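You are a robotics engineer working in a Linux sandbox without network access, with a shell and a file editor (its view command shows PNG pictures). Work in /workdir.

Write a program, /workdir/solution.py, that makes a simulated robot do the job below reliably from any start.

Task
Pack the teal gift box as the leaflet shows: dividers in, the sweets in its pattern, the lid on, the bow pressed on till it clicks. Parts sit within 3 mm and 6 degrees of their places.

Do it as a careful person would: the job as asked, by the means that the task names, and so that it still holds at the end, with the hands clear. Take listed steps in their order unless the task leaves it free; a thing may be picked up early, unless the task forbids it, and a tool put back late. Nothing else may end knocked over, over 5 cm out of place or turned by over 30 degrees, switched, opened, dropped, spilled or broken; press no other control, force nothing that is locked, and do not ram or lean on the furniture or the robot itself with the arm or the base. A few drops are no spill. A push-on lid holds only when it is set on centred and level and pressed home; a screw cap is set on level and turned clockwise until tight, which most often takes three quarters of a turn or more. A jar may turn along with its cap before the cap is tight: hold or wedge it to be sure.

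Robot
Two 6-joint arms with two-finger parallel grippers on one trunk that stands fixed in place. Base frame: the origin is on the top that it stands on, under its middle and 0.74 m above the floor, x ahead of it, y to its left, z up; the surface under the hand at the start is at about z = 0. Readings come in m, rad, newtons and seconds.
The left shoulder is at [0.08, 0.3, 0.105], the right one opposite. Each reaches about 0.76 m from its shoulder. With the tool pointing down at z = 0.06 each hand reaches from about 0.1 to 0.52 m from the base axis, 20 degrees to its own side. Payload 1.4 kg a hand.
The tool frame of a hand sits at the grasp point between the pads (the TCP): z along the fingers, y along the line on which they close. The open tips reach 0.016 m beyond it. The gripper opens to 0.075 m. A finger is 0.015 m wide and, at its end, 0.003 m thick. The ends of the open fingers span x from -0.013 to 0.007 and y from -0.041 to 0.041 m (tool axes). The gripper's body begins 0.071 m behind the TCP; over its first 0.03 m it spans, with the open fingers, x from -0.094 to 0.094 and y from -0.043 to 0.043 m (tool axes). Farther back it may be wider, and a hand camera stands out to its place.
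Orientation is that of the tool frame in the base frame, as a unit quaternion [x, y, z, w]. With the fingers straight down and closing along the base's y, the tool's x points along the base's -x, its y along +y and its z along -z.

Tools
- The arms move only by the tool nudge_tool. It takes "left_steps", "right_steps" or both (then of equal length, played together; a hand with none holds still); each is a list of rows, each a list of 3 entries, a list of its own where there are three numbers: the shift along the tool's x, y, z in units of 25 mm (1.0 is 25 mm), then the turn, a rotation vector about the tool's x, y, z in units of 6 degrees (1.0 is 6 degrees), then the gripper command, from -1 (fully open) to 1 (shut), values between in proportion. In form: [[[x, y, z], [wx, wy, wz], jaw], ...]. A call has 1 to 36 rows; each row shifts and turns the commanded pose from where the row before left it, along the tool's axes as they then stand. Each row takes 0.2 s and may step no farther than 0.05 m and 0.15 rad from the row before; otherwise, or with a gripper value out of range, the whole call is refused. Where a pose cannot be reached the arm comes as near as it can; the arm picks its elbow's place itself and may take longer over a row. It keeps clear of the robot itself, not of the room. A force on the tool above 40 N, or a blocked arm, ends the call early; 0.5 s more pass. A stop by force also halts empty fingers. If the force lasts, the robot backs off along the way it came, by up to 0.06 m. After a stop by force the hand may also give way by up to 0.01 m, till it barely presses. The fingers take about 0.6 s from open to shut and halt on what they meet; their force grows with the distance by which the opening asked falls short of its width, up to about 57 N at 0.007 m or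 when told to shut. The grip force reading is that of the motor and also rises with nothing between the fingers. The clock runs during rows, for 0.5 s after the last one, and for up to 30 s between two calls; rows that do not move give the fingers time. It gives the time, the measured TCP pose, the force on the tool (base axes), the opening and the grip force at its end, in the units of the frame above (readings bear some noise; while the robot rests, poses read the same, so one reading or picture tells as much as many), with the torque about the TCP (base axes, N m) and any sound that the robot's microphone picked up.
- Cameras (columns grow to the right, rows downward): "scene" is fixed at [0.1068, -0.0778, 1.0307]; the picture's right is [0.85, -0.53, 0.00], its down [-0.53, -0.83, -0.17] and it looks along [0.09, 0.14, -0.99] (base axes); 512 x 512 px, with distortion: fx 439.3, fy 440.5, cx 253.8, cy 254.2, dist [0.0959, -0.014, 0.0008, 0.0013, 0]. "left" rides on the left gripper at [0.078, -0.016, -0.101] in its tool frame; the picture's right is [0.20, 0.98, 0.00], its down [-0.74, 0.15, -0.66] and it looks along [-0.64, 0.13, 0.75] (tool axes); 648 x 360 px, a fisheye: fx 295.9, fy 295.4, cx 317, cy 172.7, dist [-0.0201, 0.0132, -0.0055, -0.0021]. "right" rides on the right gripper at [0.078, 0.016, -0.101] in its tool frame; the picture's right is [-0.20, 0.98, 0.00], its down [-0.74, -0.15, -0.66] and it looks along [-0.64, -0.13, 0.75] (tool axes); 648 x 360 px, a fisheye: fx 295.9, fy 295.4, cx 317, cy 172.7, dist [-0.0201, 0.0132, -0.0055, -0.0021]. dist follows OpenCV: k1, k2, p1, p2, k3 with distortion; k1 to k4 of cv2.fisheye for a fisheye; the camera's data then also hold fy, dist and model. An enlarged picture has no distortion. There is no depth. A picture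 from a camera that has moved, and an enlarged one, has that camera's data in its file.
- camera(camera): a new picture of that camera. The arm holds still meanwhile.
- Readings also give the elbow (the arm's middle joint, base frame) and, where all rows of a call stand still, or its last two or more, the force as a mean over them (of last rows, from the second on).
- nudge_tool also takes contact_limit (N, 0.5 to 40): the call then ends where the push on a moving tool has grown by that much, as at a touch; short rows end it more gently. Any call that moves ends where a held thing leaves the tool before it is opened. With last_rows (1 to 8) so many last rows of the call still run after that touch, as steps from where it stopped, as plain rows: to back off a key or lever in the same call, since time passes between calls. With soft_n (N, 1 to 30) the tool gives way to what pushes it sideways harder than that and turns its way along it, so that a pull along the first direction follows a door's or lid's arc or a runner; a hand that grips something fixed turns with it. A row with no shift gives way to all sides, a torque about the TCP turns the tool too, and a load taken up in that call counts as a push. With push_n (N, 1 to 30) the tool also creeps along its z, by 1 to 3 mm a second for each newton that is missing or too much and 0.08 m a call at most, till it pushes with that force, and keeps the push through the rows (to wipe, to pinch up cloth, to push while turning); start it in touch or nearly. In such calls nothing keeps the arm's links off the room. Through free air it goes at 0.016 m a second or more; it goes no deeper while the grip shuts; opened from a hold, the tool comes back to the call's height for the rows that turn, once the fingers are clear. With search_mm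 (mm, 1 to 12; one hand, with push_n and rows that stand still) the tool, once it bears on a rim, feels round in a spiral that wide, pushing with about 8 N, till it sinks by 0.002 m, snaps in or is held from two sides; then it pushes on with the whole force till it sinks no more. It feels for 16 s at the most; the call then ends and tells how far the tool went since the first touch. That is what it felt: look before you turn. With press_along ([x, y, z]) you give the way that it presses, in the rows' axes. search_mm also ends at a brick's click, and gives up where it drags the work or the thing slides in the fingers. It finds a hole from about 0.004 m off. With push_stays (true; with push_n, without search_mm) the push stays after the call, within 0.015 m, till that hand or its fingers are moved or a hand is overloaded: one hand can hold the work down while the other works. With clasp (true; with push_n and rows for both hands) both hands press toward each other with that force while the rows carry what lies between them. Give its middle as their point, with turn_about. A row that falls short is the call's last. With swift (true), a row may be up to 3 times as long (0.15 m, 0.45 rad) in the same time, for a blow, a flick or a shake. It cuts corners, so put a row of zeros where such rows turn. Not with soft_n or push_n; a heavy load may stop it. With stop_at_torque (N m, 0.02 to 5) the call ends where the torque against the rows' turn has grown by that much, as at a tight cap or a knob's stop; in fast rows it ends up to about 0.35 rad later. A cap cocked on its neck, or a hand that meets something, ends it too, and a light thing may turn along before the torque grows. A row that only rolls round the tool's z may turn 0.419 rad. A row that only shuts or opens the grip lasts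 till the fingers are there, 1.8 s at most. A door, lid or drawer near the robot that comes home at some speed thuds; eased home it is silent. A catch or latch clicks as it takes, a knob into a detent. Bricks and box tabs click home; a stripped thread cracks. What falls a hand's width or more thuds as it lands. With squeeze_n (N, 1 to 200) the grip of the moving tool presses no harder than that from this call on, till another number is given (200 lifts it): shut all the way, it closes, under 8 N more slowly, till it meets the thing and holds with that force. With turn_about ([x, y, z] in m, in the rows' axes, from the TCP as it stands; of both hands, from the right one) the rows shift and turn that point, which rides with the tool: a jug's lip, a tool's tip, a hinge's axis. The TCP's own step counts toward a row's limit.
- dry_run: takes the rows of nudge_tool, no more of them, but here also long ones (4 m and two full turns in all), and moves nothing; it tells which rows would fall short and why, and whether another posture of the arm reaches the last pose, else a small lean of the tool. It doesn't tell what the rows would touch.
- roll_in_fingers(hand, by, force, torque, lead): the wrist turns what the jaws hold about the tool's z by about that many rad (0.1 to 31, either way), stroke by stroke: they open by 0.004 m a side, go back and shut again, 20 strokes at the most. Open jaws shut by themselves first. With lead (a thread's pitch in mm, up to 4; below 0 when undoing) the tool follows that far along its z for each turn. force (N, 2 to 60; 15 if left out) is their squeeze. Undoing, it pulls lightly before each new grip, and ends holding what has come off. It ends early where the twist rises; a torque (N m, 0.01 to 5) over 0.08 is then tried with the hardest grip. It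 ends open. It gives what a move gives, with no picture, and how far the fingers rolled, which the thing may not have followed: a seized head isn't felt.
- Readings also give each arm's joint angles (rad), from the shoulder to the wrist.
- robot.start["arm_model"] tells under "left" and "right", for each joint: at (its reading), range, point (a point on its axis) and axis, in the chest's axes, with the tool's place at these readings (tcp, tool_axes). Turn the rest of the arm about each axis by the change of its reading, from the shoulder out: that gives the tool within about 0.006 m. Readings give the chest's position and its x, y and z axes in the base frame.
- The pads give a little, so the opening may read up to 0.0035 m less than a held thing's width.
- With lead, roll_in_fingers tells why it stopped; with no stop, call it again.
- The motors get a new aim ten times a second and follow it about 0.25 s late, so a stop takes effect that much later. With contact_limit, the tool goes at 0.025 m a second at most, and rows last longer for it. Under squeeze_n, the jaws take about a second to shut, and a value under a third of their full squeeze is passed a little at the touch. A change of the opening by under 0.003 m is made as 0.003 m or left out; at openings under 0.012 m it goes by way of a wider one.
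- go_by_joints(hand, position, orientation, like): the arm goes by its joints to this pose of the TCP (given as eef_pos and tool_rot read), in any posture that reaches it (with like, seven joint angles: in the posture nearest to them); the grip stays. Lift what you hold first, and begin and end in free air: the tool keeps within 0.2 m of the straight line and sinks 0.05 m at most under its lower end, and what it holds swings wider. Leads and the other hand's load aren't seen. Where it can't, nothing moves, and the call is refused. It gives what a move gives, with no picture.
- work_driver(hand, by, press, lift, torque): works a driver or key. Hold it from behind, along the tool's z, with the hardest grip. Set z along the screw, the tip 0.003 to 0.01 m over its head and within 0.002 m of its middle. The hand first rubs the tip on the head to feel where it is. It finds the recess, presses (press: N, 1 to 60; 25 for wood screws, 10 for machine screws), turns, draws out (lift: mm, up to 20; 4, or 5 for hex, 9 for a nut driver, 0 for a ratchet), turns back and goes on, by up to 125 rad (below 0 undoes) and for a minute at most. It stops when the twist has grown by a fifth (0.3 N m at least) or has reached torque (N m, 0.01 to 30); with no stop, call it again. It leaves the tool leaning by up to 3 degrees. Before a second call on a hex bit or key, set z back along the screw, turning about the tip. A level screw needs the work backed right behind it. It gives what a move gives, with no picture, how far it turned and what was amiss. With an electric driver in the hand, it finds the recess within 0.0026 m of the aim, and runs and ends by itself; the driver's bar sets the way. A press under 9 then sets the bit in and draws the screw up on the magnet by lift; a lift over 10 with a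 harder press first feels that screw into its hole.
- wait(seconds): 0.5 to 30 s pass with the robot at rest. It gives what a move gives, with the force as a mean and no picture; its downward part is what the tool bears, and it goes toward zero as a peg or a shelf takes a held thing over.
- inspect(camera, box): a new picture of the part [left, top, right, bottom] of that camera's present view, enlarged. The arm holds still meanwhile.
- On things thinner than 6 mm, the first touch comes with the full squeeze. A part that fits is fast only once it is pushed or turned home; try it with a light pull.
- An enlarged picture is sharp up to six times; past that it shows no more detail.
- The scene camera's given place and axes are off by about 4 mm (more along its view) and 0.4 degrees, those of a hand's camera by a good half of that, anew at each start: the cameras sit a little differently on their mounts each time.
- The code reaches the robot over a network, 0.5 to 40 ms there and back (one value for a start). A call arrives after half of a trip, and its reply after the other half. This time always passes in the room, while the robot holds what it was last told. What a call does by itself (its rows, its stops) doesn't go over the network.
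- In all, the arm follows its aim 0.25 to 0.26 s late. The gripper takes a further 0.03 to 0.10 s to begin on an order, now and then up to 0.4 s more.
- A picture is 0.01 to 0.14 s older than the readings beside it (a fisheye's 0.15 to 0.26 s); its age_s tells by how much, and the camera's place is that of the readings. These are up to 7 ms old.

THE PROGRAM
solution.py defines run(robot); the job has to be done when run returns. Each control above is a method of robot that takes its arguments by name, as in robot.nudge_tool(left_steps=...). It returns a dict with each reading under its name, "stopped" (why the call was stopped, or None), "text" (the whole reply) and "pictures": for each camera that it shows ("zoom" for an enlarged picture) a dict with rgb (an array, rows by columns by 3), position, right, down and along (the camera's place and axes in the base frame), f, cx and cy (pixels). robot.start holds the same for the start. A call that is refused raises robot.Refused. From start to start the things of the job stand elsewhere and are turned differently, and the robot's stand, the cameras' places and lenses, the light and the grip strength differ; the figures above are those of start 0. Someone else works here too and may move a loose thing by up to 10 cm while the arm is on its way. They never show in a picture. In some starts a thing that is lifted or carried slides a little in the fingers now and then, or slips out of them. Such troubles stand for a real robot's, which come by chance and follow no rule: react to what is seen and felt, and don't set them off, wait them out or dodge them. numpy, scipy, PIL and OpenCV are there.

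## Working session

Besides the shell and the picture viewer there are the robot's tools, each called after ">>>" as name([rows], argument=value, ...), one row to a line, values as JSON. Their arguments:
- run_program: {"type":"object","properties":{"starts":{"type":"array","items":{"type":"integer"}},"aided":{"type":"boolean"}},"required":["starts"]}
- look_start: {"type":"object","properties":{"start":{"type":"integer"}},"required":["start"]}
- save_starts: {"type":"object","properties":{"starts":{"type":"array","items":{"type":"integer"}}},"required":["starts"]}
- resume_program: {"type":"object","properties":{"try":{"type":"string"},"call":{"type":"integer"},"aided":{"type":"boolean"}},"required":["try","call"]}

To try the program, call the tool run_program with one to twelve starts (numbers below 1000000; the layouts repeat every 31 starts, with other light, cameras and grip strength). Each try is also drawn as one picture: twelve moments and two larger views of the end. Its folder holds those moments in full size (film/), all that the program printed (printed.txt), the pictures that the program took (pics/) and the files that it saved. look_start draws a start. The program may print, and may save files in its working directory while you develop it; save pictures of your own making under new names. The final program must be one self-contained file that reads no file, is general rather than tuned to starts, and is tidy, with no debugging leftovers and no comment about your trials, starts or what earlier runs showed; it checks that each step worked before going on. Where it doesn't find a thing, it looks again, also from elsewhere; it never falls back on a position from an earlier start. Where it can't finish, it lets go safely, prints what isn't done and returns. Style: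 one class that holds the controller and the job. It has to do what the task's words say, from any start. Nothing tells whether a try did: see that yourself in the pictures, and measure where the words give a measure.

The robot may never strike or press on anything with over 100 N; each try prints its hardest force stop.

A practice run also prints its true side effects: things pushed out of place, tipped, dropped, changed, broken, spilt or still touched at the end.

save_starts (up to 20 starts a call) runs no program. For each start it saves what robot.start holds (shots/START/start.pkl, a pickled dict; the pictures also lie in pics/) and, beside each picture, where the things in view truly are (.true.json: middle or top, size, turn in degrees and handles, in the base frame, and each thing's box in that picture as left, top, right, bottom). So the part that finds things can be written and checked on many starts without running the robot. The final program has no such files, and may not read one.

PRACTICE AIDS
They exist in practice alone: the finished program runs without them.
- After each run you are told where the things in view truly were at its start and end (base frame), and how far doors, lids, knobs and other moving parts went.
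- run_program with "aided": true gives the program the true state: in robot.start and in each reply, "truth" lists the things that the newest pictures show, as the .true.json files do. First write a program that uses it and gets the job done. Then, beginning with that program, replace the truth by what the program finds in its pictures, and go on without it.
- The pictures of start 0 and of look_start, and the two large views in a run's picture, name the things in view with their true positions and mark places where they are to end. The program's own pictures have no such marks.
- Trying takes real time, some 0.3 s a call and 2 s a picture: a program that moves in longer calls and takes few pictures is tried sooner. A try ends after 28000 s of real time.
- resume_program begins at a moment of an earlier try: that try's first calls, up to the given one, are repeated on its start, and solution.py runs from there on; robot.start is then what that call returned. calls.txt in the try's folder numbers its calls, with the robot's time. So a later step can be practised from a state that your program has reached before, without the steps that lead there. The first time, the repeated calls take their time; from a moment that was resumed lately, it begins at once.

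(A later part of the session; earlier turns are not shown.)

```bash
cd /workdir && cat src/f_robot.py
```

```text
# ---------------------------------------------------------------- the controller and the job

HANDS = ("left", "right")
FULL_OPENING = 0.075
DEAD_BAND = np.array([6.5, 10.3, 7.5, 7.5, 6.3, 6.3]) * 1e-3
DITHER = np.array([9, 12, -11, 7.5, 5, 9]) * 1e-3
STIFFNESS = np.array([80, 80, 80, 10, 10, 10])
ASIDE = {"left": [(135, 0.26), (95, 0.13)], "right": [(42, 0.12), (-90, 0.12)]}
LEAST_SHARE = {"dark": 0.4, "trim": 0.35}
SLOTS = {"left": slice(0, 30), "right": slice(30, 60), "scene": slice(60, 66),
         "box": slice(66, 72), "part": slice(72, 78)}
ARM_ERRORS = np.array([[0.03, 0.02, 0.02, 0.03, 0.03, 0.035],
                       [0.0, 0.03, 0.03, 0.15, 0.15, 0.15],
                       [0.001, 0.001, 0.0015, 0.006, 0.006, 0.0],
                       [0.0012, 0.0012, 0.0012, 0.007, 0.007, 0.005],
                       [0.002, 0.002, 0.002, 0.005, 0.005, 0.005]])
OFFSET, SAG, BASE, LOCAL, MOUNT = range(5)


class Unfinished(Exception):
    """The job cannot be finished."""


class GiftBoxPacker:
    """Moves the arms, keeps track of where things truly are, and packs the box.

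    The arms are not where they read. One Kalman filter therefore estimates each arm's errors
    (joint offsets, sag, its base, a rest that holds near the last look only, its camera's mount)
    together with the scene camera, the box and the part that is being worked on.
    """

    def __init__(self, robot):
        self.robot, self.reading = robot, robot.start
        chest = pose(self.reading["chest position"], np.array(self.reading["chest axes"]).T)
        self.arms = {}
        for hand in HANDS:
            self.arms[hand] = arm = SimpleNamespace(
                chain=make_chain(self.reading["arm_model"][hand], chest), jaw=-1.0, aside=False, shallow=0.0,
                mount=inv(self.read_pose(hand)) @ given_pose(self.reading["pictures"][hand]))
            self.rebase(hand)
            arm.looked_from = arm.aim
        self.start_filter()
        self.kind, self.holder, self.origin, self.clicked = STEPS[0], None, None, False
        self.views, self.looks, self.packed, self.failures, self.faults = [], 0, [], [], []

    # ------------------------------------------------------------ where things are

    def start_filter(self):
        self.state, self.anchors = np.zeros(78), {}
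        self.covariance = np.diag(np.r_[np.tile(ARM_ERRORS.ravel(), 2), np.zeros(18)] ** 2)
        self.assume("scene", given_pose(self.robot.start["pictures"]["scene"]), spread((4, 4, 8), 0.4))
        self.assume("box", np.eye(4), spread(1, 1))
        self.assume("part", np.eye(4), spread(1, 1))

    def read_pose(self, hand):
        turn = Rotation.from_quat(self.reading[hand + "_tool_rot"]).as_matrix()
        return pose(self.reading[hand + "_eef_pos"], turn)

    def read_angles(self, hand):
        coarse = np.array(self.reading[hand + "_joint angles"])[JOINTS]
        fine = solve_angles(self.arms[hand].chain, self.read_pose(hand), coarse)
        return coarse if fine is None else fine

    def opening(self, hand):
        return self.reading[hand + "_opening"]

    def kinship(self, hand, angles):
        """How much of the error that the last look found still holds at these joint angles."""
        return np.exp(-(norm(angles - self.arms[hand].looked_from) / 0.9) ** 2)

    def tool(self, hand, angles=None, state=None):
        """The true pose of the tool at these joint readings (the present ones if left out)."""
        chain = self.arms[hand].chain
        angles = self.read_angles(hand) if angles is None else angles
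        errors = (self.state if state is None else state)[SLOTS[hand]].reshape(5, 6)
        T, points, axes = forward(chain, angles)
        lever = -np.cross(axes, apply(T, (-0.03, 0, -0.08)) - points)[:, 2]
        T = forward(chain, angles + errors[OFFSET] + errors[SAG] * lever)[0]
        foot = pose(chain["points"][0])
        return moved(stepped(foot, errors[BASE]) @ inv(foot) @ T, errors[LOCAL] * self.kinship(hand, angles))

    def mount(self, hand, state=None):
        return stepped(self.arms[hand].mount, (self.state if state is None else state)[SLOTS[hand]][24:])

    def estimate(self, slot, state=None):
        """The pose of the scene camera, the box or the part; a held part's is in its tool's frame."""
        return stepped(self.anchors[slot], (self.state if state is None else state)[SLOTS[slot]])

    def camera(self, name, angles=None, state=None):
        if name == "scene":
            return self.estimate("scene", state)
        return self.tool(name, angles, state) @ self.mount(name, state)

    def assume(self, slot, T, covariance):
        """Starts the estimate of a pose anew."""
        index = SLOTS[slot]
        self.anchors[slot], self.state[index] = T, 0
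        self.covariance[index], self.covariance[:, index] = 0, 0
        self.covariance[index, index] = covariance

    def doubt(self, slot, covariance):
        self.covariance[SLOTS[slot], SLOTS[slot]] += covariance

    def angles_for(self, hand, goal):
        """Joint readings at which the tool is truly at the goal, or None if that is out of reach."""
        chain = self.arms[hand].chain
        angles = solve_angles(chain, goal)
        for _ in range(3):
            if joint_room(chain, angles) < -0.15:
                return None
            aim = forward(chain, angles)[0] @ inv(self.tool(hand, angles)) @ goal
            angles = solve_angles(chain, aim, angles)
        return angles if joint_room(chain, angles) > 0.025 else None

    # ------------------------------------------------------------ looking

    def picture(self, name, box=None):
        reply = self.robot.camera(camera=name) if box is None else self.robot.inspect(camera=name, box=box)
        picture = dict(reply["pictures"][name if box is None else "zoom"])
        picture["cx"], picture["cy"] = picture["cx"] - 0.5, picture["cy"] - 0.5
        if name in HANDS:
            self.carry_errors_over(name)
        picture["camera"] = self.camera(name)
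        return picture

    def enlarged(self, name, point, radius):
        """An enlarged picture of what lies within this radius of a point in the base frame."""
        lens = self.robot.start["pictures"][name]
        size = np.array(lens["rgb"].shape[1::-1])
        local = apply(inv(self.camera(name)), point)
        half = int(np.clip(lens["f"] * radius / norm(local), size[0] / 12, size[1] / 2))
        middle = np.clip(project(lens, local), half, size - half).astype(int)
        return self.picture(name, np.r_[middle - half, middle + half].tolist())

    def carry_errors_over(self, hand):
        """Lets the local part of an arm's error fade with the way gone since its last look."""
        angles = self.read_angles(hand)
        if np.array_equal(angles, self.arms[hand].looked_from):
            return
        kept = self.kinship(hand, angles)
        index = slice(SLOTS[hand].start + 18, SLOTS[hand].start + 24)
        self.state[index] *= kept
        self.covariance[index] *= kept
        self.covariance[:, index] *= kept
        self.covariance[index, index] += (1 - kept ** 2) * np.diag(ARM_ERRORS[LOCAL] ** 2) + spread(0.6, 0.15)
        self.arms[hand].looked_from = angles

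    def arm_shapes(self, hand):
        """Rough solids round an arm and its hand, in the base frame."""
        T, joints, _ = forward(self.arms[hand].chain, self.read_angles(hand))
        cube = np.array(list(itertools.product((-0.038, 0.038), repeat=3)))
        return ([solid(np.r_[a + cube, b + cube]) for a, b in zip(joints, joints[1:])]
                + placed(T, finger_shapes(self.opening(hand), 10) + PALM + CAMERA_HOUSING))

    def blockers(self, name):
        """What of the robot hides a camera's view, in that camera's frame."""
        if name == "scene":
            return placed(inv(self.camera(name)), POLE + self.arm_shapes("left") + self.arm_shapes("right"))
        return placed(inv(self.mount(name)), finger_shapes(self.opening(name), 1.5) + PALM)

    def measure(self, seen, pictures, solids, colour, blockers, slot=None, slack=None):
        """Fits solids whose pose in the camera is seen(state), and takes a good fit into the filter.

        The thing in the slot may have been displaced within slack; that is believed if it fits clearly better.
        """
        guess, least = seen(self.state), LEAST_SHARE.get(colour, 0.45)
        slopes = np.column_stack([step_of(inv(guess) @ seen(self.state + 1e-5 * e))
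                                  for e in np.eye(len(self.state))]) / 1e-5
        prior = slopes @ self.covariance @ slopes.T + spread(0.01, 0.005)
        fit = fit_outline(pictures, solids, colour, guess, 2 * prior, blockers)
        if slack is not None and fit.share < 0.9:
            wider = prior + slopes[:, SLOTS[slot]] @ slack @ slopes[:, SLOTS[slot]].T
            other = fit_outline(pictures, solids, colour, guess, 2 * wider, blockers)
            if other.share > max(fit.share, least) + 0.1:
                self.note("displaced", slot=slot, share=fit.share)  #dev
                self.doubt(slot, slack)
                fit, prior = other, wider
        self.note("fit", fit=vars(fit), guess=guess, prior=prior, colour=colour, pictures=pictures, solids=solids, blockers=blockers)  #dev
        if fit.share < least or fit.count < 15:
            return False
        noise = np.linalg.inv(fit.information + 1e-6 * np.linalg.inv(prior))
        innovation = step_of(inv(guess) @ fit.pose)
        innovation += noise @ np.linalg.solve(2 * prior, innovation)
        weights = np.linalg.inv(prior + noise + spread(0.15, 0.1))
        if innovation @ weights @ innovation > 60:
            self.note("surprise", value=innovation @ weights @ innovation)  #dev
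            return False
        target = stepped(guess, prior @ weights @ innovation)
        for _ in range(2):
            miss = step_of(inv(seen(self.state)) @ target)
            self.state += self.covariance @ slopes.T @ np.linalg.solve(prior, miss)
        self.covariance -= self.covariance @ slopes.T @ weights @ slopes @ self.covariance
        return True

    def in_camera(self, name, slot, angles=None, state=None):
        """The pose of the box or the part in a camera's frame."""
        if slot == "part" and self.holder == name:
            return inv(self.mount(name, state)) @ self.estimate(slot, state)
        return inv(self.camera(name, angles, state)) @ self.estimate(slot, state)

    def sight(self, name, pictures, slot, solids, colour, in_box=(), slack=None):
        """Measures the box or the part in pictures that this camera has just taken.

        Solids that stand in the box, given in its frame, are known to hide what is behind them,
        and to leave no edge where a divider is seen against them.
        """
        angles = self.read_angles(name) if name in HANDS else None
        blockers = self.blockers(name) + placed(self.in_camera(name, "box"), in_box)
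        if slot == "box" and self.holder == name:
            blockers += placed(self.in_camera(name, "part"), self.kind.shape)
        if slot == "part" and self.kind.slender:
            blockers += veils(placed(self.in_camera(name, "box"), self.contents()))
        return self.measure(lambda state: self.in_camera(name, slot, angles, state),
                            pictures, solids, colour, blockers, slot, slack)

    def sight_fingers(self, hand, picture):
        """Finds how the camera sits on its hand from the outline of the fingers."""
        return self.measure(lambda state: inv(self.mount(hand, state)), [picture],
                            finger_shapes(self.opening(hand)), "dark",
                            placed(inv(self.mount(hand)), PALM))

    # ------------------------------------------------------------ moving

    def rebase(self, hand):
        """Takes the present reading for the commanded pose."""
        arm = self.arms[hand]
        arm.aim = self.read_angles(hand)
        arm.command = forward(arm.chain, arm.aim)[0]

    def play(self, paths, **options):
        """Plays joint paths, given by hand, as rows; tells whether they ran to their end."""
        rows = {hand: self.rows_for(hand, path) for hand, path in paths.items()}
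        count = max(len(steps) for steps in rows.values())
        for hand, steps in rows.items():
            steps += [[[0, 0, 0], [0, 0, 0], self.arms[hand].jaw]] * (count - len(steps))
        for first in range(0, count, 36):
            self.reading = self.robot.nudge_tool(
                **{hand + "_steps": steps[first:first + 36] for hand, steps in rows.items()}, **options)
            self.clicked |= any(sound in self.reading["text"] for sound in ("snap", "click"))
            if self.reading["stopped"] or "out of reach" in self.reading["text"]:
                self.note("stopped", why=self.reading["stopped"], text=[l for l in self.reading["text"].split("\n") if ": [" not in l and len(l) > 30])  #dev
                for hand in paths:
                    self.rebase(hand)
                return False
        return True

    def rows_for(self, hand, path):
        arm, rows = self.arms[hand], []
        for angles in np.clip(path, arm.chain["range"][:, 0] + 0.01, arm.chain["range"][:, 1] - 0.01):
            step = gap(forward(arm.chain, angles)[0], arm.command)
            parts = int(max(norm(step[:3]) / 0.04, norm(step[3:]) / 0.125, np.abs(angles - arm.aim).max() / 0.25)) + 1
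            for between in np.linspace(arm.aim, angles, parts + 1)[1:]:
                T = forward(arm.chain, between)[0]
                step = step_of(inv(arm.command) @ T)
                rows.append([(step[:3] / 0.025).tolist(), (step[3:] / (6 * DEG)).tolist(), arm.jaw])
                arm.command = T
            arm.aim = angles
        return rows

    def sweep(self, hand, start, end, pace):
        """A joint path that swings the tool about the arm's foot and keeps what it holds level."""
        chain = self.arms[hand].chain
        A, B = forward(chain, start)[0], forward(chain, end)[0]
        foot, swing = chain["points"][0], (end[0] - start[0]) * chain["axes"][0, 2]
        turn = swing + (end[5] - start[5]) * chain["axes"][5, 2]
        turn += wrap(yaw_of(B @ inv(A)) - turn)
        tip = rotvec(inv(A) @ pose(turn=-turn * UP) @ B)
        reach = apply(pose(turn=-swing * UP), B[:3, 3] - foot) + foot - A[:3, 3]
        length = norm(reach) + abs(swing) * norm(B[:2, 3] - foot[:2])
        count = int(max(length / pace, (abs(turn) + norm(tip)) / 0.09)) + 2
        path = [start]
        for share in 0.5 - 0.5 * np.cos(np.linspace(0, np.pi, count + 1)[1:]):
            position = apply(pose(foot, share * swing * UP), A[:3, 3] + share * reach - foot)
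            goal = pose(position, (pose(turn=share * turn * UP) @ A @ pose(turn=share * tip))[:3, :3])
            angles = solve_angles(chain, goal, path[-1])
            path.append(angles if joint_room(chain, angles) > 0.02 else start + share * (end - start))
        return path[1:-1] + [end]

    def line(self, hand, start, end, pace):
        """A straight path, commanded ahead by each joint's friction so that it stays straight."""
        chain = self.arms[hand].chain
        A, B = forward(chain, start)[0], forward(chain, end)[0]
        step = gap(B, A)
        path, last = [], start
        for share in np.linspace(0, 1, int(norm(step[:3]) / pace) + 2)[1:]:
            angles = solve_angles(chain, moved(A, share * step), last)
            last = start + share * (end - start) if angles is None else angles
            path.append(last + np.clip(2 * (last - start), -DEAD_BAND, DEAD_BAND))
        return path + path[-1:]

    def overhead(self, hand, T, height):
        """Joint angles for this pose lifted to a height, drawn toward the arm's foot if need be."""
        inward = unit(np.r_[self.arms[hand].chain["points"][0, :2] - T[:2, 3], 0])
        for pull in np.arange(0, 0.2, 0.01):
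            angles = self.angles_for(hand, moved(T, UP * max(0, height - T[2, 3]) + pull * inward))
            if angles is not None:
                return angles
        return self.arms[hand].aim

    def folded(self, hand, swing, radius):
        """The pose of a tool at this radius from its arm's foot, swung outward by so many degrees."""
        foot = self.arms[hand].chain["points"][0]
        yaw = np.sign(foot[1]) * swing * DEG
        return pointing_down((foot[0] + radius * np.cos(yaw), foot[1] + radius * np.sin(yaw), 0.11), yaw)

    def route(self, hand, goal, aside=False):
        """The joint path to a goal, by way of a clear height unless it is close by.

        An arm swings aside and back folded in, which keeps it within the table's bounds.
        """
        arm, end = self.arms[hand], self.angles_for(hand, goal)
        if end is None:
            return None
        here = self.tool(hand, arm.aim)
        step = gap(goal, here)
        stops = [arm.aim, end]
        if norm(step[:2]) > 0.05 or norm(step[3:]) > 0.3:
            between = [here, self.folded(hand, 20, 0.13), goal] if aside != arm.aside else [here, goal]
            stops[1:1] = [self.overhead(hand, T, self.kind.travel * MM) for T in between]
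        arm.aside = aside
        return [angles for a, b in zip(stops, stops[1:]) if np.abs(a - b).max() > 1e-3
                for angles in self.sweep(hand, a, b, 0.024)] + [end]

    def go(self, hand, goal):
        """Moves to a goal and shakes the joints, ever less, so that they rest free of friction."""
        self.park(*set(HANDS) - {hand})
        path = None if goal is None else self.route(hand, goal)
        if path is None:
            return False
        end = path.pop()
        shakes = [end + DITHER * size * (-1) ** k for k, size in enumerate(np.linspace(2.1, 0.7, 7))]
        self.play({hand: path + shakes + [end] * 3})
        self.rebase(hand)
        return norm(gap(goal, self.tool(hand))[:3]) < 0.01

    def glide(self, hand, goal):
        """Moves in a straight line, as out of a tight place."""
        end = self.angles_for(hand, goal)
        return end is not None and self.play({hand: self.line(hand, self.arms[hand].aim, end, 0.006) + [end]})

    def lower(self, hand, goal, pace):
        """Glides down to a goal, creeps on while friction holds the arm back, and eases off; gives how high it ends."""
        arm, end = self.arms[hand], self.angles_for(hand, goal)
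        if end is not None and self.play({hand: self.line(hand, arm.aim, end, pace)}):
            for _ in range(3):
                self.note("creep", miss=gap(goal, self.tool(hand))[:3] * 1e3)  #dev
                if not 0.7 * MM < gap(self.tool(hand), goal)[2] < 7 * MM:
                    break
                self.play({hand: [arm.aim + 0.7 * (end - self.read_angles(hand))] * 2})
            self.play({hand: [self.read_angles(hand)]})
        return gap(self.tool(hand), goal)[2]

    def set_jaw(self, hand, opening):
        self.arms[hand].jaw = float(np.clip(1 - 2 * opening / FULL_OPENING, -1, 1))

    def grip(self, hand, opening, **options):
        self.set_jaw(hand, opening)
        self.play({hand: [self.arms[hand].aim] * 2}, **options)

    def facing(self, hand, point):
        """The yaw from the arm's foot toward a point."""
        way = point[:2] - self.arms[hand].chain["points"][0, :2]
        return np.arctan2(way[1], way[0])

    def press(self, hand, force):
        """Pushes down with the fingertips and eases off; each joint is commanded as far ahead as it will yield."""
        rest = self.arms[hand].aim
        T, points, axes = forward(self.arms[hand].chain, rest)
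        ahead = -force * jacobian(T @ pose((0, 0, FINGER_TIP)), points, axes)[2] / STIFFNESS
        if self.play({hand: [rest + share * ahead for share in (0.2, 0.4, 0.6, 0.8, 1, 1)]}):
            self.note("pushing", F=self.reading[hand + "_force"], drift=gap(self.read_pose(hand), T) * np.r_[[1e3] * 3, [57.3] * 3])  #dev
            self.play({hand: [rest + share * ahead for share in (0.7, 0.4, 0.1, 0)]})

    def park(self, *hands, stance=0):
        """Takes these arms clear of the work: an empty one aside, a laden one back over its source."""
        paths = {}
        for hand in hands:
            laden = hand == self.holder
            goal = raised(self.tool(hand, self.origin), 0.05) if laden else self.folded(hand, *ASIDE[hand][stance])
            if norm(gap(goal, self.tool(hand))[:3]) > 0.025:
                paths[hand] = self.route(hand, goal, not laden) or [self.arms[hand].aim]
        if paths:
            self.play(paths)
```

```bash
cd /workdir && sed -n 1,270p src/g_job.py
```

```text
    # ------------------------------------------------------------ finding things

    def view_pose(self, hand, point, roll=0.0, height=0.09):
        """A pose within reach from which the hand's camera sees a point, or None.

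        The hand stays short of a far point; at a near one it turns aside and goes a little beyond.
        """
        facing, side = self.facing(hand, point), np.copysign(70 * DEG, roll)
        short = [(back, roll * max(0, 1 - back / 0.12), lean) for back in np.arange(0, 0.3, 0.02) for lean in (0, 12, 24)]
        beyond = [(-back, turn, lean) for turn in (roll, side, -side) for back in (0, 0.02, 0.04, 0.06)
                  for lean in (0, -12) if back * np.cos(turn) < 0.025]
        near = norm(point[:2] - self.arms[hand].chain["points"][0, :2]) < 0.2
        for back, turn, lean in beyond if near else short:
            spot = point[:2] - back * np.array([np.cos(facing), np.sin(facing)])
            goal = pointing_down(np.r_[spot, height], facing + turn, lean * DEG)
            if self.strain(hand, goal, 0) < np.inf:
                return goal
        return None

    def add_view(self, name, pictures):
        """Keeps pictures for the finders, masked where the robot is in the way or the view is flat."""
        for picture in pictures:
            picture["hidden"] = shadow(picture, self.blockers(name))
        if name != "scene" or not self.views or self.views[-1].name != "scene":
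            self.views.append(SimpleNamespace(name=name, pictures=[], gone=[]))
        self.views[-1].pictures += pictures
        self.views[-1].finds = {}

    def view_from_above(self, stance):
        """Takes enlarged pictures of the whole table, with the arms swung aside."""
        self.park(*HANDS, stance=stance)
        lens = self.robot.start["pictures"]["scene"]
        table = np.stack(np.meshgrid(np.linspace(0.08, 0.52, 12), np.linspace(-0.52, 0.58, 28), 0), -1)
        pixels = project(lens, apply(inv(self.camera("scene")), table.reshape(-1, 3)))
        size = int(0.36 * lens["rgb"].shape[0])
        corners = itertools.product(np.linspace(0, lens["rgb"].shape[0] - size, 3).astype(int), repeat=2)
        self.add_view("scene", [self.picture("scene", np.r_[corner, np.add(corner, size)].tolist()) for corner in corners
                                if (np.abs(pixels - corner - size / 2).max(1) < 0.42 * size).any()])

    def view_from_hand(self, hand):
        """Takes pictures of the table with a free hand's camera, from several places."""
        if hand == self.holder:
            return
        self.set_jaw(hand, FULL_OPENING)
        foot = self.arms[hand].chain["points"][0]
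        for radius, facing, yaw in ((0.15, 15, 40), (0.3, 10, 45), (0.3, 0, 0), (0.34, -30, -20),
                                    (0.34, -55, -55), (0.19, -45, -45), (0.17, 0, 0)):
            facing, yaw = np.sign(foot[1]) * DEG * np.array([facing, yaw])
            spot = foot[:2] + radius * np.array([np.cos(facing), np.sin(facing)])
            if self.go(hand, pointing_down(np.r_[spot, 0.135], yaw)):
                self.add_view(hand, [self.picture(hand)])

    def forget_views(self):
        self.views, self.looks = [], 0

    def finds(self, finder, name):
        """What the present views show of this name, less what has been taken since."""
        found = []
        for view in self.views:
            if finder not in view.finds:
                for picture in view.pictures * (view.name == "scene"):
                    picture["camera"] = self.camera("scene")
                view.finds[finder] = finder(view.pictures)
            for T in view.finds[finder][name]:
                if all(norm(gap(T, other)[:2]) > 0.018 for other in found + view.gone):
                    found.append(T)
        return found

    def search(self, finder, name, count=1, wanted=lambda T: True):
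        """Finds things of a name, in ever more thorough looks over the table till there are that many."""
        looks = [(self.view_from_above, 0), (self.view_from_above, 1)] + [(self.view_from_hand, h) for h in HANDS]
        while True:
            found = list(filter(wanted, self.finds(finder, name)))
            self.note("search", name=name, looks=self.looks, found=np.array([T[:2, 3] * 1e3 for T in found]).round().tolist())  #dev
            if len(found) >= count or self.looks == len(looks):
                return found
            look, argument = looks[self.looks]
            look(argument)
            self.looks += 1

    def in_box(self, T):
        return (np.abs(apply(inv(self.estimate("box")), T[:3, 3])[:2]) < (0.1, 0.077)).all()

    def loose_parts(self, count):
        """Where parts of the present kind lie that are not yet packed; any that fell into the box come first."""
        def unpacked(T):
            if self.kind.shape is not SWEET:
                return not self.in_box(T)
            return all(norm(gap(self.estimate("box") @ place, T)[:2]) > 0.025
                       for kind, place in self.packed if kind.shape is SWEET)

        found = self.search(self.kind.finder, self.kind.name, count, unpacked)
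        return [T for T in found if self.in_box(T) and self.setbacks(None, T) < 2] or found

    def locate_box(self):
        """Finds the box anew, wherever it is, and keeps its ends as they were."""
        self.forget_views()
        found = self.search(find_box, "box")
        if not found:
            raise Unfinished("the box is not to be found")
        yaw = yaw_of(self.estimate("box"))
        T = flat(*found[0][:2, 3], yaw + wrap(yaw_of(found[0]) - yaw, np.pi))
        self.assume("box", T, spread((10, 10, 0.3), (0.05, 0.05, 3)))
        self.sight("scene", [self.enlarged("scene", T[:3, 3], 0.16)], "box", BOX, self.teal())

    # ------------------------------------------------------------ close looks

    def wide_picture(self, hand):
        return self.picture(hand, [144, 0, 504, 360])

    def contents(self):
        """The solids that stand in the box, in its frame."""
        return [s for kind, place in self.packed for s in placed(place, kind.shape)]

    def lid_is_on(self):
        return any(kind.name == "lid" for kind, _ in self.packed)

    def teal(self):
        """The box's colour, which is paler where it may be seen through the lid."""
        return "veiled teal" if self.kind.name in ("lid", "bow") else "teal"

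    def sight_box(self, hand, wide):
        """Measures the box, which may have been nudged since the last look; by its lid once that is on."""
        self.doubt("box", spread((0.2, 0.2, 0), (0, 0, 0.1)))
        slack = spread((6, 6, 0), (0, 0, 3))
        if self.lid_is_on():
            return self.sight(hand, [wide], "box", placed(flat(0, 0, 0, FLANGE), LID_LINES), "trim", BOX_WALLS, slack)
        sweets = [s for kind, place in self.packed if kind.shape is SWEET for s in placed(place, SWEET)]
        return self.sight(hand, [self.picture(hand), wide], "box", BOX, self.teal(), sweets, slack)

    def part_pose(self):
        return self.estimate("part") if self.holder is None else self.tool(self.holder) @ self.estimate("part")

    def sight_part(self, hand, wide=None, any_yaw=False):
        """Measures the part by each of its marks; the last mark decides whether it was seen."""
        for solids, colour, close in self.kind.marks:
            middle = apply(self.part_pose(), corners_of(solids).mean(0))
            picture = self.enlarged(hand, middle, 0.07) if close else wide or self.wide_picture(hand)
            if any_yaw and self.kind.yaw_step and solids is self.kind.marks[-1][0]:
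                self.find_yaw(hand, picture, solids, colour)
            seen = self.sight(hand, [picture], "part", solids, colour, BOX_WALLS + self.contents(),
                              slack=self.kind.slides_within if self.holder else None)
        if seen and solids is SWEET and not self.holder:
            seen = flavour_at(picture, apply(self.in_camera(hand, "part"), UP * BALL)) == self.kind.name
            self.note("flavour", ok=seen, rgb=np.array(flavour_at.last))  #dev
        return seen

    def find_yaw(self, hand, picture, solids, colour):
        """Tries every yaw of the part, and starts its estimate anew from the best."""
        step, guess = self.kind.yaw_step, self.in_camera(hand, "part")
        doubt = self.covariance[SLOTS["part"], SLOTS["part"]] + spread(1.5, (0.3, 0.3, step / 2))
        doubt[:2, :2] = np.eye(2) * doubt[0, 0] * (1 if len(self.kind.marks) == 1 else 0.2)
        _, best = max((search_outline(picture, solids, colour, guess @ flat(0, 0, yaw * DEG), doubt,
                                      self.blockers(hand), 1000) for yaw in range(0, 180, step)), key=lambda pair: pair[0])
        T = self.camera(hand) @ best
        self.assume("part", flat(*T[:2, 3], yaw_of(T), self.estimate("part")[2, 3]), spread((2, 2, 0.5), (0.1, 0.1, 2)))

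    def calibrate(self):
        """Learns the arms' errors from their fingers and from views of the box; anew if the box moved meanwhile."""
        for attempt in range(4):
            self.start_filter()
            self.locate_box()
            before, sighted = self.in_camera("scene", "box"), 0
            for hand in HANDS[::-1]:
                for roll, opening in ((0, FULL_OPENING), (-75 * DEG, 0.03), (75 * DEG, 0.055)):
                    self.set_jaw(hand, opening)
                    self.go(hand, self.view_pose(hand, self.estimate("box")[:3, 3], roll))
                    wide = self.wide_picture(hand)
                    self.sight_fingers(hand, wide)
                    sighted += self.sight_box(hand, wide)
            self.locate_box()
            shift = step_of(inv(before) @ self.in_camera("scene", "box"))
            self.note("calibrated", sighted=sighted, shift=np.r_[shift[:3] * 1e3, shift[3:] / DEG])  #dev
            if sighted >= 5 - attempt and norm(shift[:2]) < 4 * MM and abs(shift[5]) < 2 * DEG:
                return

    # ------------------------------------------------------------ planning

    def elbow_room(self, hand, T):
        """How far the hand at this pose is from the arms' shoulders and the camera's pole."""
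        corners = apply(T, HAND_CORNERS * (1, 1 if hand == "left" else -1, 1))
        posts = [(-0.035, 0)] + [arm.chain["points"][0, :2] for arm in self.arms.values()]
        needed = np.interp(corners[:, 2], (0.095, 0.14, 0.19), (0.068, 0.052, 0.03))
        return (norm(corners[:, None, :2] - posts).min(1) - needed).min()

    def strain(self, hand, T, clearance=0.04):
        """How awkward it is to hold the tool at a pose and this far above it; infinite if it cannot be."""
        chain = self.arms[hand].chain
        roll = abs(wrap(yaw_of(T) + np.pi - self.facing(hand, T[:3, 3])))
        space = self.elbow_room(hand, T)
        if roll > 2.3 or space < 0.008 or not 0.08 < norm(T[:2, 3] - chain["points"][0, :2]) < 0.62:
            return np.inf
        low = self.angles_for(hand, T)
        room = min(joint_room(chain, low), joint_room(chain, self.angles_for(hand, raised(T, clearance))))
        if room < 0.06:
            return np.inf
        space = min(space, self.elbow_room(hand, forward(chain, low)[0]))
        return np.inf if space < 0.008 else 6 * max(0, 0.25 - room) + 0.1 * roll + 70 * max(0, 0.03 - space)

    def easiest(self, hand, T, turns, grasp):
        """Among the turned poses that are alike for a part, the easiest to reach, with its strain."""
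        facing = self.facing(hand, T[:3, 3]) + np.pi
        options = sorted((T @ flat(0, 0, 2 * np.pi * k / turns) for k in range(turns)),
                         key=lambda option: abs(wrap(yaw_of(option @ grasp) - facing)))
        best = (np.inf, options[0])
        for option in options[:max(2, turns // 2)]:
            cost = self.strain(hand, option @ grasp) + self.setbacks(hand, option @ grasp) + self.pinch(option @ grasp)
            best = min(best, (cost, option), key=lambda pair: pair[0])
            if cost < 0.15:
                break
        return best

    def setbacks(self, hand, T):
        """The cost of a tool pose near which tries have failed; the more alike, the higher."""
        steps = [(other == hand, gap(T, tried)) for other, tried in self.failures]
        return sum(1 + same * (1 + 2 * (norm(step[3:]) < 0.1)) for same, step in steps if norm(step[:2]) < 0.02)

    def pinch(self, T):
        """The cost of a tool pose at a sweet in the box, for what the opened fingers lack of room in its cell."""
        if self.kind.shape is not SWEET or not self.in_box(T):
            return 0.0
        half = (self.kind.parting / 2 + 3.3) * MM
        corners = apply(inv(self.estimate("box")) @ T, [(x, y, FINGER_TIP) for x in (-0.0073, 0.0063) for y in (-half, half)])
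        off_centre = wrap(corners[:, :2] - (PITCH / 2, 0), PITCH)
        return 0.4 * max(0, np.abs(off_centre).max() / MM - 20)

    def ways(self, sources, goals):
        """For each source and goal, the easiest way to carry the part from the one to the other."""
        kind = self.kind
        ways = [[SimpleNamespace(cost=np.inf) for _ in goals] for _ in sources]
        for lean, hand, (x, yaw) in itertools.product(np.radians([0, 10, -10, 19, -19, 27]), HANDS, kind.holds):
            toll = 1.5 * abs(lean) + 0.006 * max(0, x)
            if max(way.cost for row in ways for way in row) < toll or (lean < 0 and x > 50):
                continue
            grasp = pointing_down((x * MM, 0, kind.tips * MM), yaw * DEG, lean) @ pose((0, 0, -FINGER_TIP))
            picks = [self.easiest(hand, T, kind.turns[0], grasp) for T in sources]
            puts = [self.easiest(hand, T, kind.turns[1], grasp) for T in goals]
            for (i, pick), (j, put) in itertools.product(enumerate(picks), enumerate(puts)):
                cost = pick[0] + put[0] + toll + 2 * norm(gap(pick[1], put[1])[3:]) * (kind.name == "lid")
                if cost < ways[i][j].cost:
                    ways[i][j] = SimpleNamespace(cost=cost, hand=hand, grasp=grasp, source=pick[1], goal=put[1], index=j)
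        return ways

    def choose(self, sources, places):
        """The way to the first place that can be served, with the parts shared out best; None if none can."""
        ways = self.ways(sources, [self.estimate("box") @ place for place in places])
        costs = np.minimum([[way.cost for way in row] for row in ways], 100)
        pairs = [(j, i) for i, j in zip(*optimize.linear_sum_assignment(costs)) if costs[i, j] < 100]
        return ways[min(pairs)[1]][min(pairs)[0]] if pairs else None

    # ------------------------------------------------------------ taking and placing

    def settle(self, hand, aim, hover, look, tolerance):
        """Hovers over the pose that aim gives, looking and correcting till the tool is right above it."""
        for attempt in range(6):
            if not (self.go(hand, raised(aim(), hover * MM)) and look()):
                return False
            miss = gap(raised(aim(), hover * MM), self.tool(hand))
            error = norm(miss[:2]) / MM + self.kind.radius * norm(miss[3:]) + 0.2 * abs(miss[2]) / MM
            self.note("settle", miss=np.r_[miss[:3] * 1e3, miss[3:] / DEG], error=error)  #dev
            if error < tolerance * (1 + 0.2 * attempt):
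                return True
        return False

    def stand_off(self, hand, T, back, up):
        """Moves to a look at where the tool is to go, from behind and above as far as there is room."""
        for shift in (back, back / 2, 0):
            goal = moved(T, shift * flat(0, 0, yaw_of(T))[:3, 0] + up * UP)
            if self.strain(hand, goal, 0) < (np.inf if shift == 0 else 1.2):
```

```bash
cd /workdir && sed -n 271,500p src/g_job.py; cat src/c_kin.py; cat dev.py
```

```text
                return self.go(hand, goal)
        return self.go(hand, raised(T, 0.04))

    def view_part(self, hand, T, roll=0.0):
        """Moves to a look at a part at this pose; a slender one is seen from its side."""
        if self.kind.slender:
            across = wrap(yaw_of(T) + np.pi / 2 - self.facing(hand, T[:3, 3]), np.pi)
            roll = across - np.clip(across, -30 * DEG, 30 * DEG) + roll / 2
        return self.go(hand, self.view_pose(hand, T[:3, 3], roll, T[2, 3] + (self.kind.top + 45) * MM))

    def spot(self, way):
        """Looks from a distance whether the part is where it was found, and how it lies."""
        self.assume("part", way.source, self.kind.found_within)
        self.set_jaw(way.hand, FULL_OPENING)
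        there = ((self.kind.slender and self.view_part(way.hand, way.source))
                 or self.stand_off(way.hand, way.source @ way.grasp, 0.04, 0.045))
        return there and self.sight_part(way.hand, any_yaw=True)

    def holds(self, hand):
        return self.opening(hand) > 0.6 * self.kind.width[0] * MM

    def take(self, way):
        """Picks the part up; tells whether it is in the hand.

        A sweet is taken by its ball. A grip that is too wide lies on its paper cup and is made anew higher up.
        """
        hand, kind, arm = way.hand, self.kind, self.arms[way.hand]
        self.assume("part", way.source, kind.found_within / 2)

        def aim():
            return raised(self.estimate("part") @ way.grasp, arm.shallow * (kind.shape is SWEET))

        for _ in range(3):
            self.set_jaw(hand, (kind.parting if self.in_box(way.source) else kind.opening) * MM)
            if not self.settle(hand, aim, kind.top - kind.tips + 9, lambda: self.sight_part(hand), 1.8):
                return False
            if self.lower(hand, aim(), 0.006) > 4 * MM:
                self.rise(hand)
                return False
            self.note("down", miss=gap(aim(), self.tool(hand))[:3] * 1e3, part=self.estimate("part"), F=self.reading[hand + "_force"])  #dev
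            self.close_on(way)
            width = self.opening(hand) / MM
            if kind.width[0] < width < kind.width[1] and self.rise(hand) and self.holds(hand):
                return True
            self.release(hand)
            if kind.shape is not SWEET or kind.width[0] < width < kind.width[1]:
                return False
            arm.shallow = np.clip(arm.shallow + np.sign(width - kind.width[1]) * 1.5 * MM, -1.5 * MM, 3 * MM)
        return False

    def close_on(self, way):
        """Shuts the fingers on the part, which centres it between them."""
        hand, tips = way.hand, self.kind.tips * MM * UP
        self.grip(hand, 0, squeeze_n=self.kind.squeeze)
        held = inv(self.tool(hand)) @ self.estimate("part")
        turn = pose(turn=(0, rotvec(held @ way.grasp)[1], 0)) @ inv(way.grasp)
        self.assume("part", pose(apply(held, tips) * (1, 0, 1), turn[:3, :3]) @ pose(-tips), self.kind.held_within)
        self.holder, self.origin = hand, self.arms[hand].aim
        self.note("grip", opening=self.opening(hand) * 1e3, F=self.reading[hand + "_grip_force"], held=self.estimate("part") @ way.grasp)  #dev

    def rise(self, hand):
        return self.glide(hand, raised(self.tool(hand, self.arms[hand].aim), 0.03))

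    def release(self, hand):
        """Lets go and draws the hand straight up; the part is then looked for where it was left."""
        self.assume("part", self.part_pose(), self.kind.lands_within)
        self.holder = None
        self.grip(hand, self.kind.parting * MM, squeeze_n=200)
        self.rise(hand)

    def put_back(self):
        """Sets what a hand still holds down where it was taken from, and lets go."""
        hand = self.holder
        if hand and self.holds(hand):
            self.go(hand, raised(self.tool(hand, self.origin), 0.03))
            self.lower(hand, self.tool(hand, self.origin), 0.006)
        if hand:
            self.release(hand)

    def put(self, hand, place):
        """Sets the held part down at a place that is given in the box's frame; tells whether it did.

        A part that meets something on its way down is lifted and aimed anew. A divider that has
        caught on the box's wall tips the wrist, and is then aimed away from the end that stayed up.
        """
        kind, sighted, aside = self.kind, SimpleNamespace(box=True), np.zeros(3)

        def aim():
            return moved(self.estimate("box") @ place, aside) @ inv(self.estimate("part"))

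        def look():
            wide = self.wide_picture(hand)
            sighted.box = self.sight_box(hand, wide)
            self.doubt("part", kind.held_within / 9)
            return sighted.box and self.holds(hand) and self.sight_part(hand, wide)

        self.doubt("part", kind.held_within)
        for _ in range(5):
            place = inv(self.estimate("box")) @ self.easiest(
                hand, self.estimate("box") @ place, kind.turns[1], inv(self.estimate("part")))[1]
            if (self.stand_off(hand, aim(), 0.02, (kind.entry + 12) * MM) and look()
                    and self.settle(hand, aim, kind.entry, look, 1.0)):
                self.note("held", held=self.estimate("part"), opening=self.opening(hand) * 1e3)  #dev
                if self.seat(hand, aim()):
                    self.release(hand)
                    return True
                if kind.slender:
                    _, across, _ = axes = (self.estimate("box") @ place)[:3, :3].T
                    aside += np.sign(gap(self.tool(hand), aim())[3:] @ across) * 1.5 * MM * axes[0]
                self.glide(hand, raised(aim(), kind.entry * MM))
            else:
                self.failures.append((hand, aim()))
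            if not self.holds(hand):
                return False
            if not sighted.box:
                self.locate_box()
        return False

    def seat(self, hand, goal):
        """Lowers the held part, presses it home if it needs that, and tells whether it went all the way."""
        self.clicked = False
        height = self.lower(hand, raised(goal, -0.5 * MM), 0.004)
        self.note("down", miss=gap(goal, self.tool(hand))[:3] * 1e3, F=self.reading[hand + "_force"])  #dev
        for force in self.kind.presses:
            if height < 7 * MM and not self.clicked:
                self.press(hand, force)
                self.note("pressed", miss=gap(goal, self.tool(hand))[:3] * 1e3, F=self.reading[hand + "_force"][2], clicked=self.clicked)  #dev
        return self.clicked if self.kind.name == "bow" else gap(self.tool(hand), goal)[2] < 4.5 * MM

    def check(self, hand, place):
        """Looks at the part that was just set down: None if it is not seen, else whether it sits well."""
        kind, left_at = self.kind, inv(self.estimate("box")) @ self.estimate("part")
        if kind.shape is SWEET:
            left_at = flat(*left_at[:2, 3], 0, FLOOR)
        self.set_jaw(hand, FULL_OPENING if kind.name == "bow" else 0.06)
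        sits = None
        for attempt, roll in enumerate((0, 50 * DEG, -50 * DEG)):
            if attempt or kind.slender:
                self.view_part(hand, self.estimate("box") @ place, roll)
            else:
                self.go(hand, self.tool(hand))
            wide = self.wide_picture(hand)
            if not self.sight_box(hand, wide):
                self.locate_box()
                continue
            if sits is None:
                self.assume("part", self.estimate("box") @ left_at, (1 + 3 * attempt) * kind.lands_within)
            if self.sight_part(hand, wide):
                miss = step_of(inv(self.estimate("box") @ place) @ self.estimate("part")) / MM
                tilt = np.arccos(min(1.0, self.estimate("part")[2, 2]))
                self.note("check", miss=miss[:3], tilt=tilt / DEG)  #dev
                if norm(miss[:2]) < kind.leeway[0] and abs(miss[2]) + kind.radius * tilt < kind.leeway[1]:
                    return True
                if sits is False:
                    break
                sits = False
        return sits

    def fetch(self, sources, places):
        """Picks up one of the parts; gives the hand and the index of its place, or None if that fails."""
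        way = self.choose(sources, places) if sources else None
        if way is None:
            return None
        found, index = way.source, way.index
        self.note("plan", kind=self.kind.name, hand=way.hand, cost=way.cost, grasp=way.grasp, source=way.source, index=index)  #dev
        if self.spot(way):
            way = self.choose([self.estimate("part")], [places[index]]) or way
            if self.take(way):
                for view in self.views:
                    view.gone.append(found)
                return way.hand, index
        self.failures.append((way.hand, way.source @ way.grasp))
        return None

    def fit_in(self, hand, place):
        """Sets the held part in its place, and anew till it sits well; tells whether it is there."""
        if not self.put(hand, place):
            return False
        for attempt in range(4):
            sits = self.check(hand, place)
            if sits is not False:
                return sits or self.kind.name == "bow"
            way = self.choose([self.estimate("part")], [place]) if attempt < 3 and self.kind.name != "bow" else None
            if way is None:
                break
            hand = way.hand
            self.note("plan", kind=self.kind.name, hand=way.hand, cost=way.cost, grasp=way.grasp, source=way.source, index=-1)  #dev
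            if not self.take(way):
                self.failures.append((hand, way.source @ way.grasp))
            elif not self.put(hand, place):
                return False
        self.faults.append(f"a {self.kind.name} part does not sit quite in its place")
        return True

    def pack_all(self, kind):
        """Brings a part of this kind to each of its places."""
        self.kind, self.failures = kind, []
        places = list(kind.places)
        for _ in range(2 * len(places) + 4):
            fetched = self.fetch(self.loose_parts(len(places)), places)
            if fetched and self.fit_in(fetched[0], places[fetched[1]]):
                self.packed.append((kind, inv(self.estimate("box")) @ self.estimate("part")))
                places.pop(fetched[1])
                if not places:
                    return
            else:
                self.note("failed", fetched=fetched)  #dev
                self.put_back()
                self.forget_views()
        raise Unfinished(f"{len(places)} of the {kind.name} parts could not be placed")

    def pack(self):
        """Does the whole job; where it cannot, it lets go and says what is left undone."""
        try:
            self.calibrate()
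            for kind in STEPS:
                self.pack_all(kind)
        except (Unfinished, self.robot.Refused) as trouble:
            undone = [kind.name for kind in STEPS if sum(k is kind for k, _ in self.packed) < len(kind.places)]
            self.faults.append(f"{trouble}; still to be packed: {', '.join(undone)}")
            for hand in HANDS:
                self.rebase(hand)
            self.put_back()
        self.park(*HANDS)
        print("Not done: " + "; ".join(self.faults) if self.faults else "The gift box is packed.")


def run(robot):
    GiftBoxPacker(robot).pack()


# ---------------------------------------------------------------- arm kinematics

JOINTS = [0, 1, 3, 4, 5, 6]


def make_chain(model, chest):
    """The six moving joints of an arm in the base frame."""
    axes = Rotation.from_matrix(np.array(model["tool_axes"]).T).as_matrix()
    return {"at": np.array(model["at"])[JOINTS], "range": np.array(model["range"])[JOINTS],
            "points": apply(chest, np.array(model["point"])[JOINTS]),
            "axes": unit(np.array(model["axis"])[JOINTS]) @ chest[:3, :3].T,
            "tool": chest @ pose(model["tcp"], axes)}


def forward(chain, angles):
    """The tool's pose, and each joint's point and axis, at these joint angles."""
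    R, shift = np.eye(3), np.zeros(3)
    points, axes = np.empty((6, 3)), np.empty((6, 3))
    for k, turn in enumerate(chain["axes"] * (angles - chain["at"])[:, None]):
        points[k], axes[k] = R @ chain["points"][k] + shift, R @ chain["axes"][k]
        R = R @ cv2.Rodrigues(turn)[0]
        shift = points[k] - R @ chain["points"][k]
    return pose(shift, R) @ chain["tool"], points, axes


def jacobian(T, points, axes):
    return np.vstack([np.cross(axes, T[:3, 3] - points).T, axes.T])


def solve_angles(chain, goal, angles=None):
    """Joint angles that put the tool at the goal, or None where it is too far off."""
    if angles is None:
        way, known = goal[:2, 3] - chain["points"][0, :2], chain["tool"][:2, 3] - chain["points"][0, :2]
        swing = wrap(np.arctan2(way[1], way[0]) - np.arctan2(known[1], known[0]))
        angles = np.array([chain["at"][0] + swing * chain["axes"][0, 2], 0.2, 1.7, 1.1, np.pi / 2, 0.0])
        angles[5] = gap(goal, forward(chain, angles)[0])[3:] @ forward(chain, angles)[2][5]
    for _ in range(25):
        T, points, axes = forward(chain, angles)
        error = gap(goal, T)
        if norm(error) < 2e-5:
            return np.r_[angles[:5], wrap(angles[5])]
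        J = jacobian(T, points, axes)
        step = np.linalg.solve(J.T @ J + 1e-6 * np.eye(6), J.T @ error)
        angles = angles + step * min(1.0, 0.6 / np.abs(step).max())
    return None


def joint_room(chain, angles):
    """How far the joint nearest to a limit is from it; a nearly straight elbow counts as one."""
    if angles is None:
        return -1.0
    room = np.minimum(angles - chain["range"][:, 0], chain["range"][:, 1] - angles)
    return min(room.min(), 0.5 * (angles[2] - 0.45))


def pointing_down(position, yaw, lean=0.0):
    """A tool that points down with its camera looking toward yaw, leant so the tips point that way."""
    return pose(position, UP * yaw) @ pose(turn=(0, np.pi - lean, 0))


import pickle,time,traceback
np.set_printoptions(precision=1,suppress=True,linewidth=200)
NOTES=[];LOG=[]
class Rec:
    def __init__(s,robot):
        s._r=robot;s.start=robot.start;s.Refused=robot.Refused;s.calls=[];s.truth={};s._keep('start',{},robot.start)
    def _keep(s,name,k,r):
        t=r.get('text','')
        if 'heard' in t: LOG.append('%d SOUND %s'%(len(s.calls),r.get('heard','?? '+t[t.index('heard'):][:40])))
        d={a:b for a,b in r.items() if a!='pictures'}
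        for c,p in r.get('pictures',{}).items(): p['id']='%03d_%s'%(len(s.calls),c)
        d['pictures']={c:{a:b for a,b in p.items() if a!='rgb'} for c,p in r.get('pictures',{}).items()}
        s.calls.append((name,k,d));s.last=r
    def __getattr__(s,name):
        f=getattr(s._r,name)
        def g(**k):
            r=f(**k);s._keep(name,k,r);return r
        return g
def _note(self,tag,**k):
    n=len(self.robot.calls)-1;line=''
    if 'pictures' in k: k['pictures']=[p['id'] for p in k['pictures']]
    if tag=='fit':
        f=k['fit'];d=step_of(inv(k['guess'])@f['pose'])
        line='%s %s share %.2f n %d d %s %s sd %s'%(k['colour'],k['pictures'][0],f['share'],f['count'],d[:3]*1e3,d[3:]/DEG,np.sqrt(np.diag(k['prior']))[:3]*1e3)
        k['solids']=[s['corners'].astype(np.float32) for s in k['solids']];k['blockers']=[s['corners'].astype(np.float32) for s in k['blockers']]
    else: line=' '.join('%s=%s'%(a,('%s %s'%(b[:3,3]*1e3,rotvec(b)/DEG) if getattr(b,'shape',0)==(4,4) else round(float(b),3) if isinstance(b,(float,np.floating)) else b)) for a,b in k.items())
    k['box']=self.estimate('box') if 'box' in self.anchors else None
    if tag=='check' and 'truth' in self.robot.last:
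        tr=self.robot.last['truth'];b=[t for t in tr if 'box' in t['name']]
        if b:
            B=flat(*b[0]['centre'][:2],b[0]['yaw']*DEG)
            if abs(wrap(yaw_of(B)-yaw_of(k['box'])))>2: B=B@flat(0,0,np.pi)
            e=apply(inv(k['box']),self.estimate('part')[:3,3]);L=[apply(inv(B),t['centre']) for t in tr if self.kind.name in t['name']]
            if L: line+=' est %s true %s'%(e*1e3,min(L,key=lambda x:norm(x-e))*1e3)
    NOTES.append((n,tag,k));LOG.append('%d t%.0f %s %s'%(n,self.reading['t'],tag,line))
GiftBoxPacker.note=_note
def run(robot):
    rec=Rec(robot);t=time.time();p=None
    try:
        p=GiftBoxPacker(rec);(experiment if 'experiment' in globals() else GiftBoxPacker.pack)(p)
    except Exception: print(traceback.format_exc()[-120:]);LOG.append(traceback.format_exc())
    if type(robot).__name__!='Fake':
        pickle.dump((rec.calls,NOTES,p and p.state),open('log.pkl','wb'));open('log.txt','w').write('\n'.join(LOG)+'\n')
    print('real %.0f s cpu %.0f'%(time.time()-t,time.process_time()))
    return p
```

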